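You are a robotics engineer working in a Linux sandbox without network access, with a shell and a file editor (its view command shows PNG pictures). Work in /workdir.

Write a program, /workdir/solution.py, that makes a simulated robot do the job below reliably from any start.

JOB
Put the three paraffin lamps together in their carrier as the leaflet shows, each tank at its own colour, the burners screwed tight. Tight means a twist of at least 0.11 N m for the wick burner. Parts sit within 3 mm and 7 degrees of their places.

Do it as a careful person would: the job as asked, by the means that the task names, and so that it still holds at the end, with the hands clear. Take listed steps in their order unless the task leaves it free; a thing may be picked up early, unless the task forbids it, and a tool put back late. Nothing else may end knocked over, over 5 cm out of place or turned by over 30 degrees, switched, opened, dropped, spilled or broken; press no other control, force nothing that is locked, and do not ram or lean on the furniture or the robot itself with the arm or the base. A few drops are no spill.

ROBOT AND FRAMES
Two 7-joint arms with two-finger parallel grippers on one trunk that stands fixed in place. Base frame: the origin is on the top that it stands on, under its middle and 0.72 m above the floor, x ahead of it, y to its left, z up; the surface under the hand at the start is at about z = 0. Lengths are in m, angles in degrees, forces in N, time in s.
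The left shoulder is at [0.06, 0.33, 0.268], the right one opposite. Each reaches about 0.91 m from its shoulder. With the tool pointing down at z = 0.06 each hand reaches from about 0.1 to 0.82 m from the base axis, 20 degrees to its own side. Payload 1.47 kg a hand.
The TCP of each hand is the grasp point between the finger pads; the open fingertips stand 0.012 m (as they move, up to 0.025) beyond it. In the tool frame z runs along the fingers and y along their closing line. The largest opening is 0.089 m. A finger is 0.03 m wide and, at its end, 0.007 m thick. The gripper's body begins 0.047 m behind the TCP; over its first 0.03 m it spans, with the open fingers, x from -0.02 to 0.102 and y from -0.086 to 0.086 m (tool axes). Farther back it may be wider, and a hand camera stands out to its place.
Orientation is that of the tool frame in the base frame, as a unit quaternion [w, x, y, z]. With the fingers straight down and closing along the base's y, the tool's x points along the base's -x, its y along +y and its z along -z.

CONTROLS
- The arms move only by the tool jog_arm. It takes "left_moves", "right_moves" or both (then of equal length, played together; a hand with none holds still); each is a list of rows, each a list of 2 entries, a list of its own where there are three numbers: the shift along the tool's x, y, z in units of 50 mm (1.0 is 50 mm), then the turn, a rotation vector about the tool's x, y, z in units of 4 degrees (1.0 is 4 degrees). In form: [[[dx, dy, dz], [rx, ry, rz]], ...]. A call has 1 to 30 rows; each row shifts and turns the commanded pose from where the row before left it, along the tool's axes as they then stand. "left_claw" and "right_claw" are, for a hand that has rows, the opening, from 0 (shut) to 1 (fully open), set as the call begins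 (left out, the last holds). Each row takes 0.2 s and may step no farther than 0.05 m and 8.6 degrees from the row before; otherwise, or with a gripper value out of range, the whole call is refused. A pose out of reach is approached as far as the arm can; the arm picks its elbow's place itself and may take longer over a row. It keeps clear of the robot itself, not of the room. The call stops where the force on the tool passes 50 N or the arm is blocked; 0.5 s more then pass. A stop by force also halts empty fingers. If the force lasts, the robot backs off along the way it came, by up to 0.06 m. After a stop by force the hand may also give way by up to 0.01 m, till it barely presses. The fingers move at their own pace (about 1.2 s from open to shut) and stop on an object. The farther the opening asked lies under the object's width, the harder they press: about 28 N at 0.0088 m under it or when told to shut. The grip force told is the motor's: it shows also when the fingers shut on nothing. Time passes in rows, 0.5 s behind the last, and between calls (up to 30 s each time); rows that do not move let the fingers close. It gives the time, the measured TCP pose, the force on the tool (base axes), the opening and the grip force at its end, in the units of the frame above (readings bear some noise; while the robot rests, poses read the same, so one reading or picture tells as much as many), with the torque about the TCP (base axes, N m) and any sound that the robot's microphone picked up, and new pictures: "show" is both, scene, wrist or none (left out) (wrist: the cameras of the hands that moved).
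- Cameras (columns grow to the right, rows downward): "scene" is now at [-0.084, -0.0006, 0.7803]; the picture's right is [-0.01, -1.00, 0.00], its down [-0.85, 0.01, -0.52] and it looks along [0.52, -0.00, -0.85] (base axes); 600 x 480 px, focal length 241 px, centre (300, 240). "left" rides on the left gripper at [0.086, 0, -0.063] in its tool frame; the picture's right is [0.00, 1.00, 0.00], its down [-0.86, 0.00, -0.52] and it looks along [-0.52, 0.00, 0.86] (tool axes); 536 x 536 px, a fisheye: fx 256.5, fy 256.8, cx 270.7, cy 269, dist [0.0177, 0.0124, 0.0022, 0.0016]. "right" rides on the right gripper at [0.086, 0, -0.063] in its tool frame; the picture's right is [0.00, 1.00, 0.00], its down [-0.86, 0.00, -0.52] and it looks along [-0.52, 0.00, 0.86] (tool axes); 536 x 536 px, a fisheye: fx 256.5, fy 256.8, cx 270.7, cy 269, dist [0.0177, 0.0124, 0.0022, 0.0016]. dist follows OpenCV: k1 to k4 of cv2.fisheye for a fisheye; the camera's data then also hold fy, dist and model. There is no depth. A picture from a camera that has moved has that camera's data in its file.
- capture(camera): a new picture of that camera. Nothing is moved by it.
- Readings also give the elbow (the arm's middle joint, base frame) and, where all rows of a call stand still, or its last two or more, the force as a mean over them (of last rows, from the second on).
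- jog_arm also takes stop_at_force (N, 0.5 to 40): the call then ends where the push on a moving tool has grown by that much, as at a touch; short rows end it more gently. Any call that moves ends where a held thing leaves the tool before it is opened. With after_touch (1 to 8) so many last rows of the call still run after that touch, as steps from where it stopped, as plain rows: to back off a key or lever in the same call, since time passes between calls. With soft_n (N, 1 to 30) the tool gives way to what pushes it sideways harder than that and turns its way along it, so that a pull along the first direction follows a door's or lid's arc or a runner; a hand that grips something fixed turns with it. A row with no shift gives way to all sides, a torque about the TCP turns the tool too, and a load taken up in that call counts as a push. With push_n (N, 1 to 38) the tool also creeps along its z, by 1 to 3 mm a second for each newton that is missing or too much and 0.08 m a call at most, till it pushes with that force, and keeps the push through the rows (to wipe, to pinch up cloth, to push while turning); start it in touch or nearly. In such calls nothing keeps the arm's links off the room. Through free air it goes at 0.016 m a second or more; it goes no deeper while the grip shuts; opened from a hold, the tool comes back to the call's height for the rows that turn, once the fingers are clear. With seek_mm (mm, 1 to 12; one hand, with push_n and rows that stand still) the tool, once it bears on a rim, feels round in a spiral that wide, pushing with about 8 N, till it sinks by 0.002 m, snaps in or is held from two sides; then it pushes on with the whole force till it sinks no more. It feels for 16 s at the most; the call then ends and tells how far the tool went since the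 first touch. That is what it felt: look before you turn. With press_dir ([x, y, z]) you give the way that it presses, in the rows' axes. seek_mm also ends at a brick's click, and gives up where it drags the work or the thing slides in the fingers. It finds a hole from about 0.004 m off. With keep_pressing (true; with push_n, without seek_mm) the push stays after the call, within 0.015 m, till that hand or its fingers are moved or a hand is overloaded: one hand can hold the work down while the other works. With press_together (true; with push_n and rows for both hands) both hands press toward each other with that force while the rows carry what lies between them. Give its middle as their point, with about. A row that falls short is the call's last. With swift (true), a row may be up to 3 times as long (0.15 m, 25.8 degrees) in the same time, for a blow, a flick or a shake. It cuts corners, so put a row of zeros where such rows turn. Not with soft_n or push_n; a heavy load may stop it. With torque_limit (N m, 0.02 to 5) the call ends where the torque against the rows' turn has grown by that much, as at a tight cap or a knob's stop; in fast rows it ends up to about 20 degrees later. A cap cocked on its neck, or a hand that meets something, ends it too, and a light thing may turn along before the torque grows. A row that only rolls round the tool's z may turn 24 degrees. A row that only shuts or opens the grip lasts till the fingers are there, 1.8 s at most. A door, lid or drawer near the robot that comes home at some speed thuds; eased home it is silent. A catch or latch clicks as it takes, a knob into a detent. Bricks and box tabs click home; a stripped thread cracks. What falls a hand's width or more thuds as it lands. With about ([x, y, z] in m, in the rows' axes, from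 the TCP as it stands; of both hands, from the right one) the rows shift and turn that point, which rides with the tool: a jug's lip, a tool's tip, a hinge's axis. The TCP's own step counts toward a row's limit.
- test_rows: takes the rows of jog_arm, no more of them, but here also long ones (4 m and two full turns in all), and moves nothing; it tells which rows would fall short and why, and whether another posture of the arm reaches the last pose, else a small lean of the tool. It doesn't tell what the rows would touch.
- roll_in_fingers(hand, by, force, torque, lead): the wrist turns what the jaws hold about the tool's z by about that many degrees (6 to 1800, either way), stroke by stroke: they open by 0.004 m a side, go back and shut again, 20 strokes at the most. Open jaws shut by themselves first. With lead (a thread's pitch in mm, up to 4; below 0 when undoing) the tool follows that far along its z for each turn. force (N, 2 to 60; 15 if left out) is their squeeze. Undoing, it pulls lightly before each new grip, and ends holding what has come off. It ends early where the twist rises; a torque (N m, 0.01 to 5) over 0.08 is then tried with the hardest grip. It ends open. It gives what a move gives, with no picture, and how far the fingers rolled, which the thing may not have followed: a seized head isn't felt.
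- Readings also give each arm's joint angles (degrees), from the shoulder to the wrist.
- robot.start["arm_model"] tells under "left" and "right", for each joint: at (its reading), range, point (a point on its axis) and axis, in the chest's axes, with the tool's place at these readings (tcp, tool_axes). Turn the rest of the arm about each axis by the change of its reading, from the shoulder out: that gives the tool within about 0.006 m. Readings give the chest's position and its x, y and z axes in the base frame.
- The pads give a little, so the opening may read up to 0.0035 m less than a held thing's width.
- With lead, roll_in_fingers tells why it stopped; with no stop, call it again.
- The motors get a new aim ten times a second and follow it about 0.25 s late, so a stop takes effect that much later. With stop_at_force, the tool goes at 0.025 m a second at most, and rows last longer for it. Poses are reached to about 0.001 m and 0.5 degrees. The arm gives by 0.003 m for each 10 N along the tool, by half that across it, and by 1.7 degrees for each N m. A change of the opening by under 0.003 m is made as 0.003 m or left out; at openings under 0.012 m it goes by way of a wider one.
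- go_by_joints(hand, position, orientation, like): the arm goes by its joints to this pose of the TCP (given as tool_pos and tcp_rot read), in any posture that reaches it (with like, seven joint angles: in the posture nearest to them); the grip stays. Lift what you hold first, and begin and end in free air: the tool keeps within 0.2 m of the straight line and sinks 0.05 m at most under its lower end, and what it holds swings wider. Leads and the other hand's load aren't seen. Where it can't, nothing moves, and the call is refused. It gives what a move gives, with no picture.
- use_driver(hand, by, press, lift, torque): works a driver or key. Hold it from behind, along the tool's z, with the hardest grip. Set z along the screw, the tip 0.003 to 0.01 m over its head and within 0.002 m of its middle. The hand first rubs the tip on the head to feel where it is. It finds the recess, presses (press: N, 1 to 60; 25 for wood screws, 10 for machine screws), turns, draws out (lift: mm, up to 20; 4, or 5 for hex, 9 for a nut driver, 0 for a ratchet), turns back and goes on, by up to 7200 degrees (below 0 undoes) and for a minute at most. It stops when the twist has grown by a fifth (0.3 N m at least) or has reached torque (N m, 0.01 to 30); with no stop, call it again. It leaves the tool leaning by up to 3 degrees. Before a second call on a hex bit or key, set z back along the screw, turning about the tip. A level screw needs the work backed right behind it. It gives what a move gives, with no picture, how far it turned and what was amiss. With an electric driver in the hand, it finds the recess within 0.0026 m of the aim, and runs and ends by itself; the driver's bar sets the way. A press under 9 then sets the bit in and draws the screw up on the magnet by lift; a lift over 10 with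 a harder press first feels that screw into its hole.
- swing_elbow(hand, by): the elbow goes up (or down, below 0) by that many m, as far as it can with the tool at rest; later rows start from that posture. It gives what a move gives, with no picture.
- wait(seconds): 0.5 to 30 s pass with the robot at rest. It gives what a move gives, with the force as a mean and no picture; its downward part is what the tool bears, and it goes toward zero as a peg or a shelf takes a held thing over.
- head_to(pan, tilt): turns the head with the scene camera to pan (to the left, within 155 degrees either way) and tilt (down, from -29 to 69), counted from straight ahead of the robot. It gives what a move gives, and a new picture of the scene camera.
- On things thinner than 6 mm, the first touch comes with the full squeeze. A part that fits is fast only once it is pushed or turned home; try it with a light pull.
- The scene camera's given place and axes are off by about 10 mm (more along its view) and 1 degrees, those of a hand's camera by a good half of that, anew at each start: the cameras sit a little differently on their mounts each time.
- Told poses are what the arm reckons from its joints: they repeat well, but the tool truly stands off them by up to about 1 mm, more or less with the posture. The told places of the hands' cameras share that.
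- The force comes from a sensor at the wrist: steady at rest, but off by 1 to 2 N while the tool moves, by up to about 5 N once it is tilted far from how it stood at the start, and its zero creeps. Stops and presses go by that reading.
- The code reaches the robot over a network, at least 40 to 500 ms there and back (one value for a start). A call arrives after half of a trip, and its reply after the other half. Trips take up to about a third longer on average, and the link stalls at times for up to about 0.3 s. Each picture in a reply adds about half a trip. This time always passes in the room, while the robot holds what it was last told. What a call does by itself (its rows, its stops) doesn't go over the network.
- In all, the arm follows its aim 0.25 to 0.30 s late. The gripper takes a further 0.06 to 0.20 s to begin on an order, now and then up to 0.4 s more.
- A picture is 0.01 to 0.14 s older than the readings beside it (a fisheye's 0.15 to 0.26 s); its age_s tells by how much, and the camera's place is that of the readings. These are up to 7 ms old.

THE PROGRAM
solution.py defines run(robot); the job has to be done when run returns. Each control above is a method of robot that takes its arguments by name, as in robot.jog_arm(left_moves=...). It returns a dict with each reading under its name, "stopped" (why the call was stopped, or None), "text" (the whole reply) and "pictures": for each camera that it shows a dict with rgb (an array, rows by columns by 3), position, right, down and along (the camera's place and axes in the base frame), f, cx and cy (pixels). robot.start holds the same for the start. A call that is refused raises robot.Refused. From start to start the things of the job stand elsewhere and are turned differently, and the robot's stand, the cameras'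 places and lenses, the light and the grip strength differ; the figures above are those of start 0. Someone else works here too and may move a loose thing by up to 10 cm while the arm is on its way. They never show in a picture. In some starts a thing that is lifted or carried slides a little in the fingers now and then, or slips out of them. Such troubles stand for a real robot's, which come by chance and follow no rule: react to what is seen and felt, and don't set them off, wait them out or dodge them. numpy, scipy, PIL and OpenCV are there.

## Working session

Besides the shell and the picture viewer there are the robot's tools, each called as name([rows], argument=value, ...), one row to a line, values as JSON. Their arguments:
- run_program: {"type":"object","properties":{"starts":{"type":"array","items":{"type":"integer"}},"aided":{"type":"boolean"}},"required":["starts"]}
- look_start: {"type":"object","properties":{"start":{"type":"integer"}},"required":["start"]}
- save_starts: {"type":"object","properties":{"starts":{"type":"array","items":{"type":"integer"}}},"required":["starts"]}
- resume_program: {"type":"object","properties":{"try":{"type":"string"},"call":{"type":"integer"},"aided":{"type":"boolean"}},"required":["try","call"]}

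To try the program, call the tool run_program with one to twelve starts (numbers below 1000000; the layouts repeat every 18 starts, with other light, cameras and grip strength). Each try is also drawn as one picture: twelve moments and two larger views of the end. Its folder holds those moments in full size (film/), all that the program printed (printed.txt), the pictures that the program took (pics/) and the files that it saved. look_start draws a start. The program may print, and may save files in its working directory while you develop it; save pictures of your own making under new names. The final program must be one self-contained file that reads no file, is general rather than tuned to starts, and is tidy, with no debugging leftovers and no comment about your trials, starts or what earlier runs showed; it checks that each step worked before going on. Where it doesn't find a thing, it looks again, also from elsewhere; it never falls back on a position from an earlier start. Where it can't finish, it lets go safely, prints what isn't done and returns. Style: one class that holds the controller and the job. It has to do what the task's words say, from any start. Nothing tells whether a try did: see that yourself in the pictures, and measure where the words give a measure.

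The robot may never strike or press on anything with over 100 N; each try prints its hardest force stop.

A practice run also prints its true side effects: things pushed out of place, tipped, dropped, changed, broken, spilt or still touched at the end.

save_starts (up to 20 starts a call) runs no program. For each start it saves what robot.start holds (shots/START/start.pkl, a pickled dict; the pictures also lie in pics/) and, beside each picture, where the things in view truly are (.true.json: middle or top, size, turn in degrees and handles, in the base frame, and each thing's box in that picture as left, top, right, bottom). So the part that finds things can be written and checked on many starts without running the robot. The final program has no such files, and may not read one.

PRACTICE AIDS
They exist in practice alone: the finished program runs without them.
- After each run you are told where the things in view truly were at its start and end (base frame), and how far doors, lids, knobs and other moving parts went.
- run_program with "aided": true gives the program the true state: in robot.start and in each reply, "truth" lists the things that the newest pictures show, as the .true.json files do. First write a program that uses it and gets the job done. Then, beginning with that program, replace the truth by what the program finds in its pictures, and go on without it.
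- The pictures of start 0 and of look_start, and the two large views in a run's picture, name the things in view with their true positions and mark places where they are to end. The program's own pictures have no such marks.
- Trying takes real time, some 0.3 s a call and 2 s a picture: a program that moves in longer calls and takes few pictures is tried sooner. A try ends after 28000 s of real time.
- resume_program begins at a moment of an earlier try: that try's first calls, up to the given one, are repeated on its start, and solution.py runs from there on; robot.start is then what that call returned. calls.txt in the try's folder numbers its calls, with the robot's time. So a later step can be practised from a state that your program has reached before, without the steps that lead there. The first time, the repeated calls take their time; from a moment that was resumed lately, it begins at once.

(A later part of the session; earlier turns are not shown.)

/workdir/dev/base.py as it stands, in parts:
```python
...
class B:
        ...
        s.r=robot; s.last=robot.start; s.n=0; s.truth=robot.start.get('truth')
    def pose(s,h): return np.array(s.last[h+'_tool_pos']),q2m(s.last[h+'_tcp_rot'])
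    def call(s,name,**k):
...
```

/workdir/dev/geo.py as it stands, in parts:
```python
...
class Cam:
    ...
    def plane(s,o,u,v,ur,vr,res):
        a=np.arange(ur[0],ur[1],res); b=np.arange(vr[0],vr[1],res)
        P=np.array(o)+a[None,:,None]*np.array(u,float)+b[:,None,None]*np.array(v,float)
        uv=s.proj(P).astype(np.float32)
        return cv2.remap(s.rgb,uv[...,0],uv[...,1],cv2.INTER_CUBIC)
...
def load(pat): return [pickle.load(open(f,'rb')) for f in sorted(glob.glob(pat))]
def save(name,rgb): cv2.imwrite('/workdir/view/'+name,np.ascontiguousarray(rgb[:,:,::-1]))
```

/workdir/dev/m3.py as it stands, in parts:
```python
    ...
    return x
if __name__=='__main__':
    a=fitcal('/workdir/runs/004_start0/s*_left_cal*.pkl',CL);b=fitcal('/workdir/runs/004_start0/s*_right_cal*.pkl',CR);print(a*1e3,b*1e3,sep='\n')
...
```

```bash
cd /workdir/dev; cat > p1.py <<'E'
from geo import *; from cal0 import *
def rect(f,C,holder,zr,hw=0.035,res=0.00016,o=None):
    d=pickle.load(open('../runs/'+f,'rb')); c=Cam(d['pic'],C)
    o=np.array(d['last'][holder+'_tool_pos']) if o is None else np.array(o)
    v=o-c.p; v[2]=0; v/=np.linalg.norm(v); u=np.cross(v,[0,0,1])
    print(f,'cam rel',(c.p-o).round(3))
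    im=np.ascontiguousarray(c.plane(o,u,[0,0,-1],(-hw,hw),zr,res))
    for z in np.arange(np.ceil(zr[0]*200)/200,zr[1],0.005):
        y=int((z-zr[0])/res); big=round(z*1000)%10==0
        cv2.line(im,(0,y),(25 if big else 10,y),(255,0,0),1); cv2.line(im,(im.shape[1]-(25 if big else 10),y),(im.shape[1],y),(255,0,0),1)
        if big: cv2.putText(im,str(round(z*1000)),(26,y+4),0,0.4,(255,0,0),1)
    for x in np.arange(-0.03,0.031,0.005):
        X=int((x+hw)/res); cv2.line(im,(X,0),(X,20 if round(x*1000)%10==0 else 8),(255,0,0),1); cv2.line(im,(X,im.shape[0]-(20 if round(x*1000)%10==0 else 8)),(X,im.shape[0]),(255,0,0),1)
    return im
if __name__=='__main__':
    zr=(-0.025,0.115)
    ims=[rect('008_start0/s003_left_refl_side90.pkl',CL,'right',zr),rect('008_start0/s008_left_chim_side.pkl',CL,'right',zr),rect('006_start0/s004_right_burner_side.pkl',CR,'left',zr),rect('007_start0/s002_left_dome_side.pkl',CL,'right',zr)]
    save('a.png',np.hstack(ims))
E
python p1.py
```

```text
008_start0/s003_left_refl_side90.pkl cam rel [-0.004  0.199 -0.051]
008_start0/s008_left_chim_side.pkl cam rel [-0.004  0.198 -0.051]
006_start0/s004_right_burner_side.pkl cam rel [-0.006 -0.185 -0.024]
007_start0/s002_left_dome_side.pkl cam rel [-0.004  0.179 -0.022]
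```

View /workdir/view/a.png

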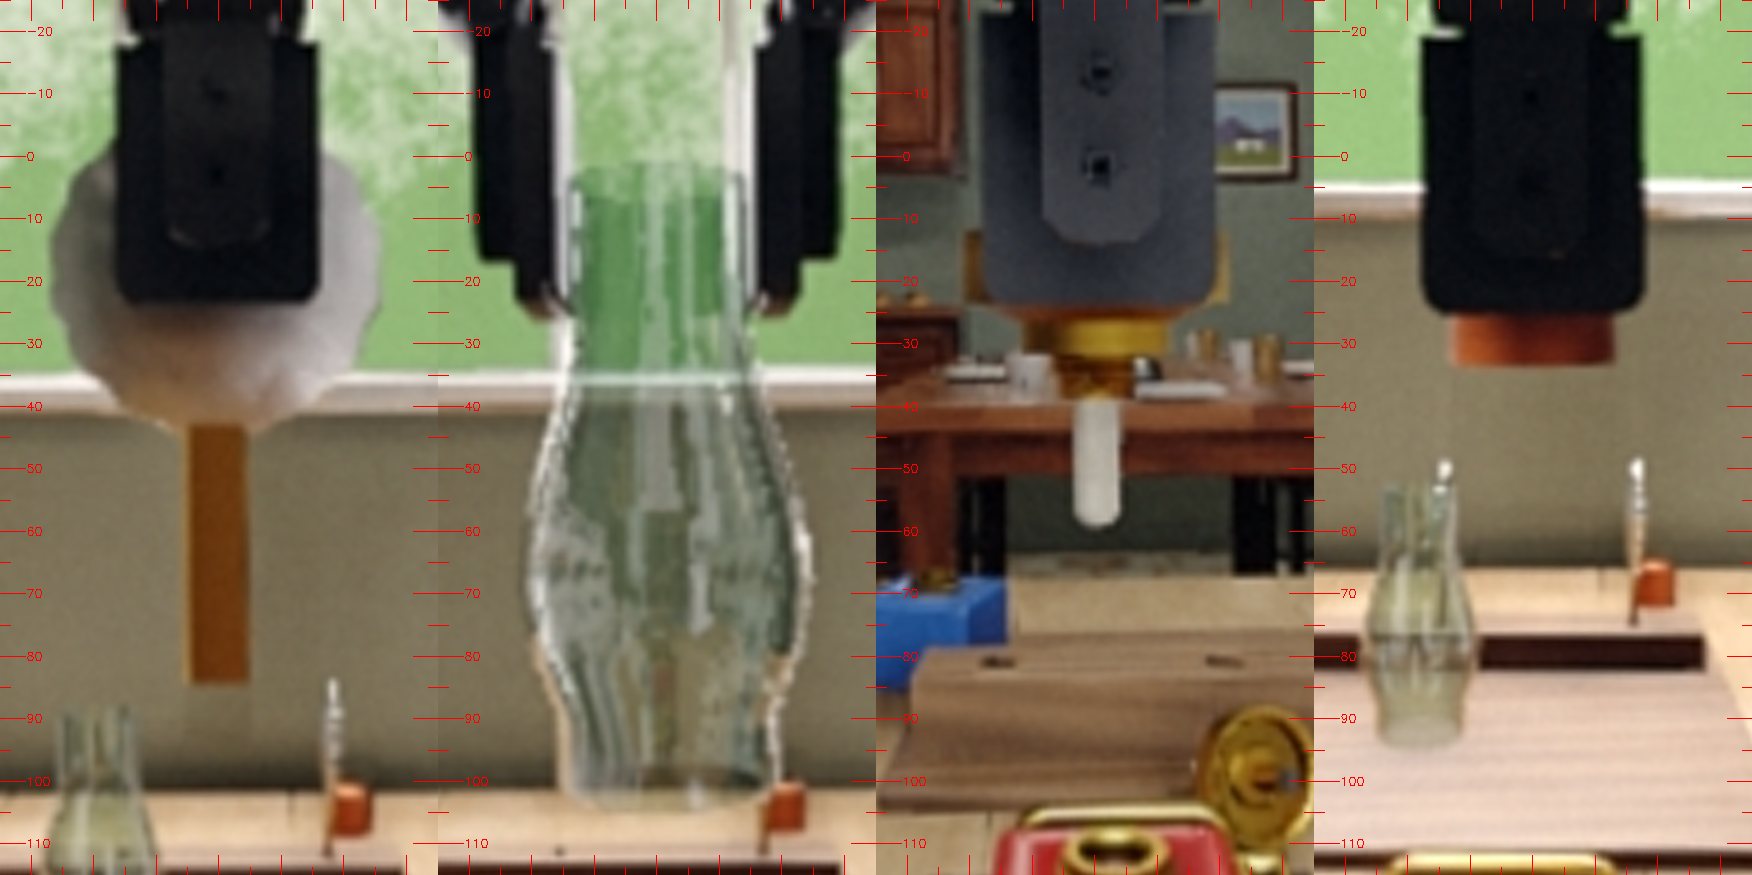

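```bash
cd /workdir/dev; cat > p2.py <<'E'
from geo import *; from cal0 import *
fs=[('s015_right_sill',CR),('s016_right_sill',CR),('s017_right_sill',CR),('s002_left_refl_side',CL),('s007_right_chim_held',CR)]
# paint the y-z section: for each camera, colour along rays in the plane x=const
out=[]
for f,C in fs:
    d=pickle.load(open(f'../runs/008_start0/{f}.pkl','rb')); c=Cam(d['pic'],C); print(f,c.p)
    x=c.p[0]+(0.0 if 'sill' in f else -0.07)
    im=np.ascontiguousarray(c.plane([x,0,0],[0,-1,0],[0,0,-1],(0.50,0.76),(-0.33,0.03),0.0007))
    for y in np.arange(0.5,0.76,0.02):
        X=int((y-0.5)/0.0007); cv2.line(im,(X,0),(X,600),(255,0,0) if round(y*100)%10==0 else (0,0,255),1)
    for z in np.arange(0,0.33,0.02):
        Y=int((0.33-z)/0.0007); cv2.line(im,(0,Y),(600,Y),(255,0,0) if round(z*100)%10==0 else (0,0,255),1)
    out.append(im)
a=np.hstack(out)
b=np.hstack([pickle.load(open(f'../runs/008_start0/{f}.pkl','rb'))['pic']['rgb'] for f,_ in fs[1:4]])
b=cv2.copyMakeBorder(b,0,0,0,a.shape[1]-b.shape[1],0)
save('a.png',np.vstack([a,b]))
E
python p2.py
```

```text
s015_right_sill [ 0.3552 -0.3579  0.355 ]
s016_right_sill [ 0.3548 -0.3249  0.2364]
s017_right_sill [ 0.3554 -0.3843  0.4287]
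s002_left_refl_side [0.2463 0.1488 0.1894]
s007_right_chim_held [ 0.3052 -0.2161  0.3164]
```

View /workdir/view/a.png

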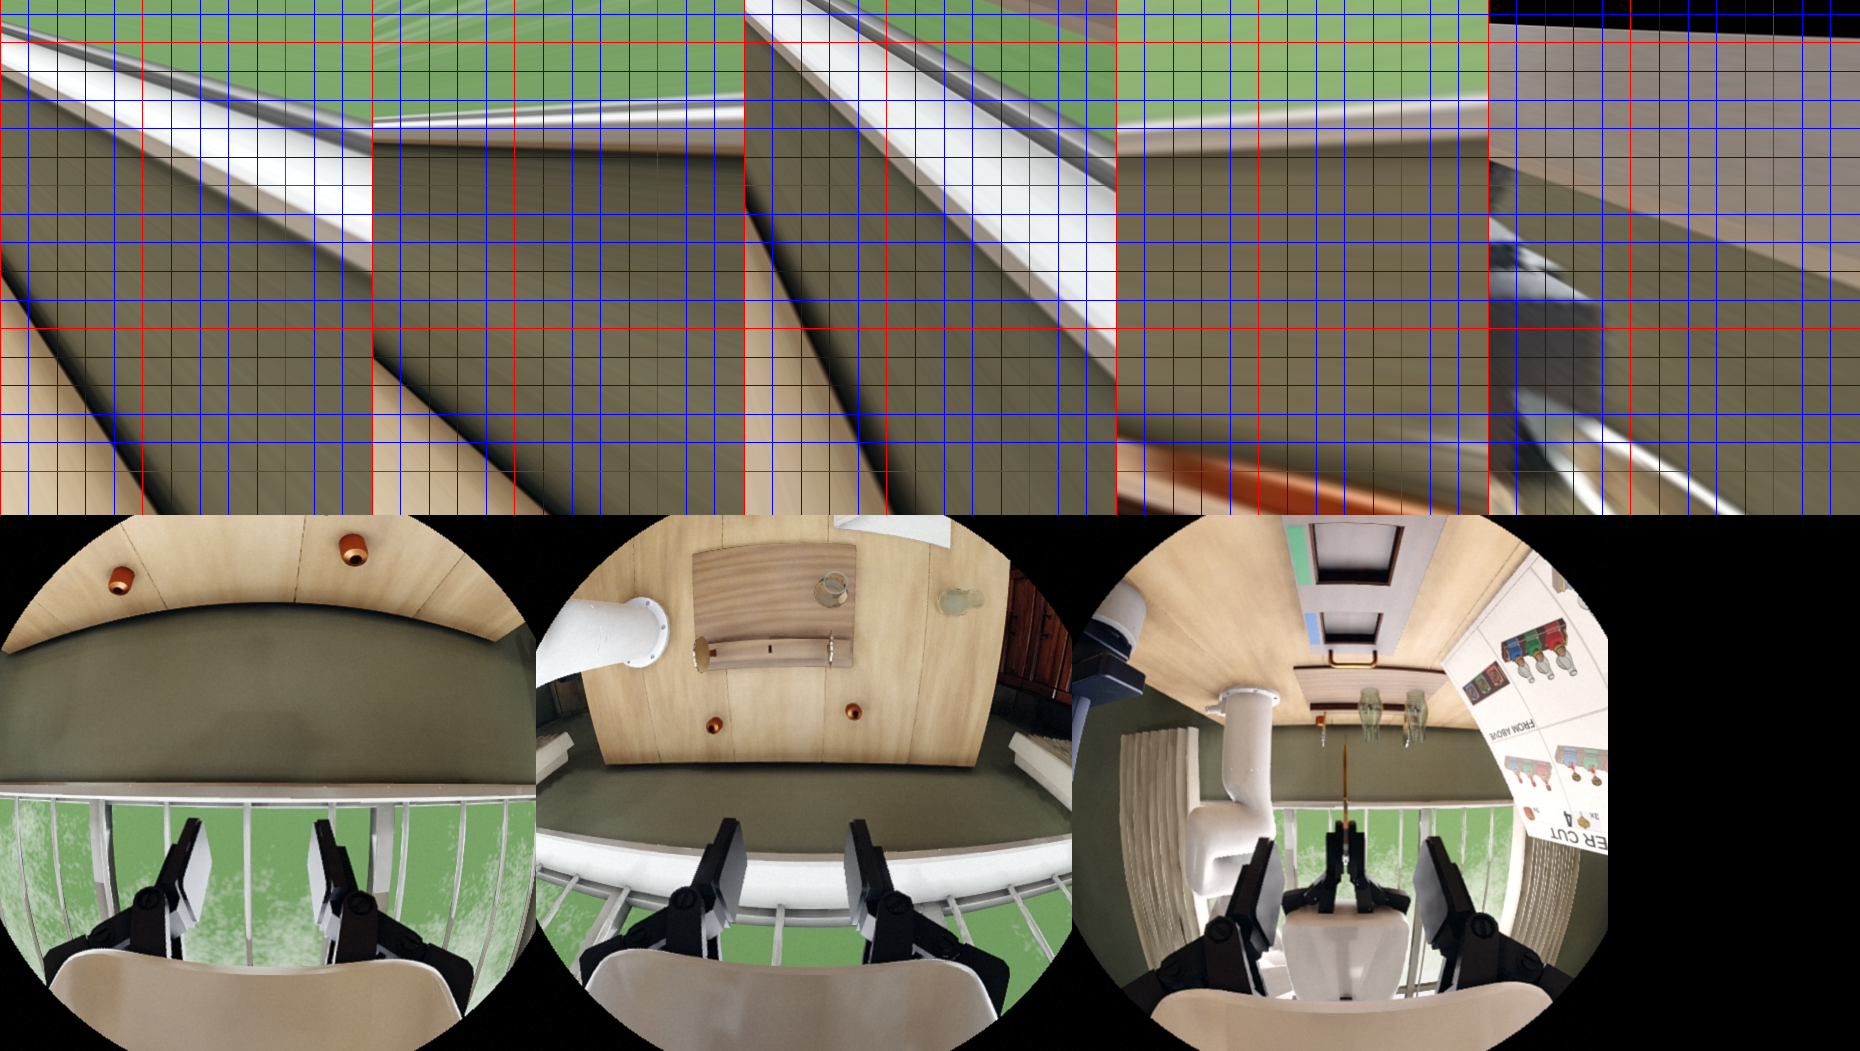

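```bash
cd /workdir/dev; python -c "
import pickle,numpy as np,cv2
st=pickle.load(open('../shots/0/start.pkl','rb'))
for h in('left','right'): print(h,st['arm_model'][h]['range'])
print([k for k in st])
ims=[]
for s in range(18):
    d=pickle.load(open(f'../shots/{s}/start.pkl','rb')); print(s,d['left_tool_pos'],d['right_tool_pos'],d['left_joint angles'],d['right_joint angles'],np.round(d['pictures']['scene']['position'],2))
    ims.append(np.hstack([cv2.resize(d['pictures'][h]['rgb'][:440][::-1,::-1],None,fx=.56,fy=.56,interpolation=cv2.INTER_AREA) for h in('left','right')]))
cv2.imwrite('../view/a.png',np.vstack([np.hstack(ims[i:i+3]) for i in range(0,18,3)])[:,:,::-1])
"
```

```text
left [[-175.0, 175.0], [-116.0, 118.0], [-175.0, 175.0], [-3.0, 181.0], [-175.0, 175.0], [-95.0, 178.0], [-175.0, 175.0]]
right [[-175.0, 175.0], [-116.0, 118.0], [-175.0, 175.0], [-3.0, 181.0], [-175.0, 175.0], [-95.0, 178.0], [-175.0, 175.0]]
['stopped', 'text', 'clock', 'left_tool_pos', 'left_tcp_rot', 'left_contact_force', 'left_ft_torque', 'left_gripper_width', 'left_finger_force', 'left_joint angles', 'left_elbow', 'right_tool_pos', 'right_tcp_rot', 'right_contact_force', 'right_ft_torque', 'right_gripper_width', 'right_finger_force', 'right_joint angles', 'right_elbow', 'chest position', 'chest axes', 'head pan, tilt', 'pictures', 'arm_model']
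0 [0.3682, 0.1324, 0.332] [0.3769, -0.268, 0.3061] [61.2, -24.1, -22.9, 121.3, -9.2, 81.3, -138.4] [71.7, -46.3, -42.0, 130.5, -29.0, 87.7, -138.8] [-0.08 -0.    0.78]
1 [0.4608, 0.0475, 0.2687] [0.4719, -0.45, 0.2903] [29.4, 2.7, 5.9, 107.1, -0.3, 70.3, -144.6] [-63.2, -13.3, 42.5, 116.8, 9.4, 73.3, 155.9] [-0.09 -0.01  0.78]
2 [0.3849, 0.2565, 0.2982] [0.3598, -0.1536, 0.3349] [34.8, -30.2, -17.5, 132.0, -8.9, 77.2, -158.4] [59.6, -27.9, -22.4, 123.5, -10.4, 82.8, -139.0] [-0.09  0.    0.78]
3 [0.3769, 0.2681, 0.3495] [0.38, -0.0943, 0.3268] [82.1, -50.8, -42.8, 122.5, -32.3, 97.9, -133.2] [48.3, -16.1, -10.2, 117.1, -2.9, 78.8, -140.9] [-0.12  0.18  1.21]
4 [0.3708, 0.1257, 0.3193] [0.4103, -0.215, 0.2974] [61.1, -22.9, -22.7, 122.5, -8.9, 78.9, -138.3] [79.1, -35.1, -47.1, 125.4, -25.3, 81.0, -138.0] [-0.34  0.52  1.22]
5 [0.3821, 0.2617, 0.2919] [0.3749, -0.1138, 0.3271] [34.4, -31.2, -17.9, 133.7, -9.4, 76.3, -158.7] [47.6, -19.3, -11.0, 119.7, -3.6, 79.2, -142.0] [-0.09  0.01  0.78]
6 [0.3883, -0.0518, 0.2807] [0.1866, -0.7101, 0.2851] [44.1, 4.9, 5.4, 102.4, -0.5, 72.7, -130.3] [-74.4, -15.0, 2.5, 123.1, 0.7, 71.9, 107.8] [-0.23 -0.48  1.45]
7 [0.5198, -0.01, 0.2606] [0.4373, -0.4897, 0.2493] [19.8, 20.1, 20.5, 86.9, -7.2, 74.3, -139.0] [-70.7, -17.5, 43.3, 126.3, 13.0, 66.9, 146.1] [-0.08 -0.02  0.78]
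8 [0.4615, 0.032, 0.2943] [0.4511, -0.3059, 0.28] [23.7, 4.2, 13.3, 101.2, -1.0, 74.7, -142.7] [67.9, -30.7, -52.7, 124.3, -24.7, 76.8, -154.6] [-0.09 -0.01  0.78]
9 [0.3882, 0.0508, 0.2991] [0.3693, -0.2793, 0.3164] [40.2, -9.3, 0.2, 115.3, 0.0, 74.1, -139.6] [71.0, -48.7, -40.7, 130.0, -29.4, 90.7, -139.0] [-0.03 -0.21  1.1 ]
10 [0.38, 0.0949, 0.3467] [0.4003, -0.2321, 0.28] [48.6, -16.1, -10.4, 113.8, -2.9, 82.1, -141.0] [77.0, -39.2, -46.9, 130.2, -28.0, 80.2, -137.5] [-0.09 -0.    0.78]
11 [0.3818, 0.088, 0.3075] [0.3833, -0.2601, 0.3388] [48.1, -15.2, -9.8, 119.3, -2.6, 75.7, -140.7] [74.0, -43.6, -41.0, 124.0, -27.1, 91.5, -139.0] [-0.02 -0.08  1.15]
12 [0.3774, 0.2683, 0.2987] [0.4485, -0.1127, 0.2548] [78.6, -51.4, -45.4, 131.0, -33.9, 90.3, -134.0] [29.8, -5.6, -0.5, 118.7, 0.0, 66.9, -150.8] [-0.31  0.65  0.72]
13 [0.4856, 0.3308, 0.2475] [0.382, -0.0863, 0.321] [-91.0, 45.1, 110.3, 120.5, -42.3, 81.5, -145.8] [45.8, -14.9, -7.5, 117.0, -2.0, 77.7, -141.1] [-0.29  0.87  1.17]
14 [0.4622, 0.023, 0.3356] [0.4555, -0.3708, 0.2493] [26.5, 5.4, 11.5, 93.0, -1.1, 81.6, -141.8] [71.8, -40.0, -62.6, 126.2, -35.9, 77.6, -155.3] [-0.68  1.02  1.29]
15 [0.4614, -0.0336, 0.2248] [0.0684, -0.7304, 0.3498] [31.5, 14.2, 12.0, 100.1, -3.2, 66.2, -135.6] [-79.4, -15.2, -8.0, 112.5, -2.1, 82.5, 93.1] [-0.1  -0.47  1.15]
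16 [0.3546, 0.166, 0.3243] [0.3645, -0.1434, 0.3433] [61.7, -31.2, -24.7, 126.9, -12.6, 82.1, -138.1] [59.7, -25.7, -21.9, 120.7, -9.4, 83.4, -139.1] [-0.08  0.01  0.78]
17 [0.452, 0.1006, 0.2824] [0.3808, -0.2628, 0.3258] [26.8, -4.6, 3.5, 113.1, 0.3, 71.5, -149.8] [72.6, -44.4, -41.1, 126.7, -27.4, 89.7, -139.3] [-0.08 -0.    0.78]
```

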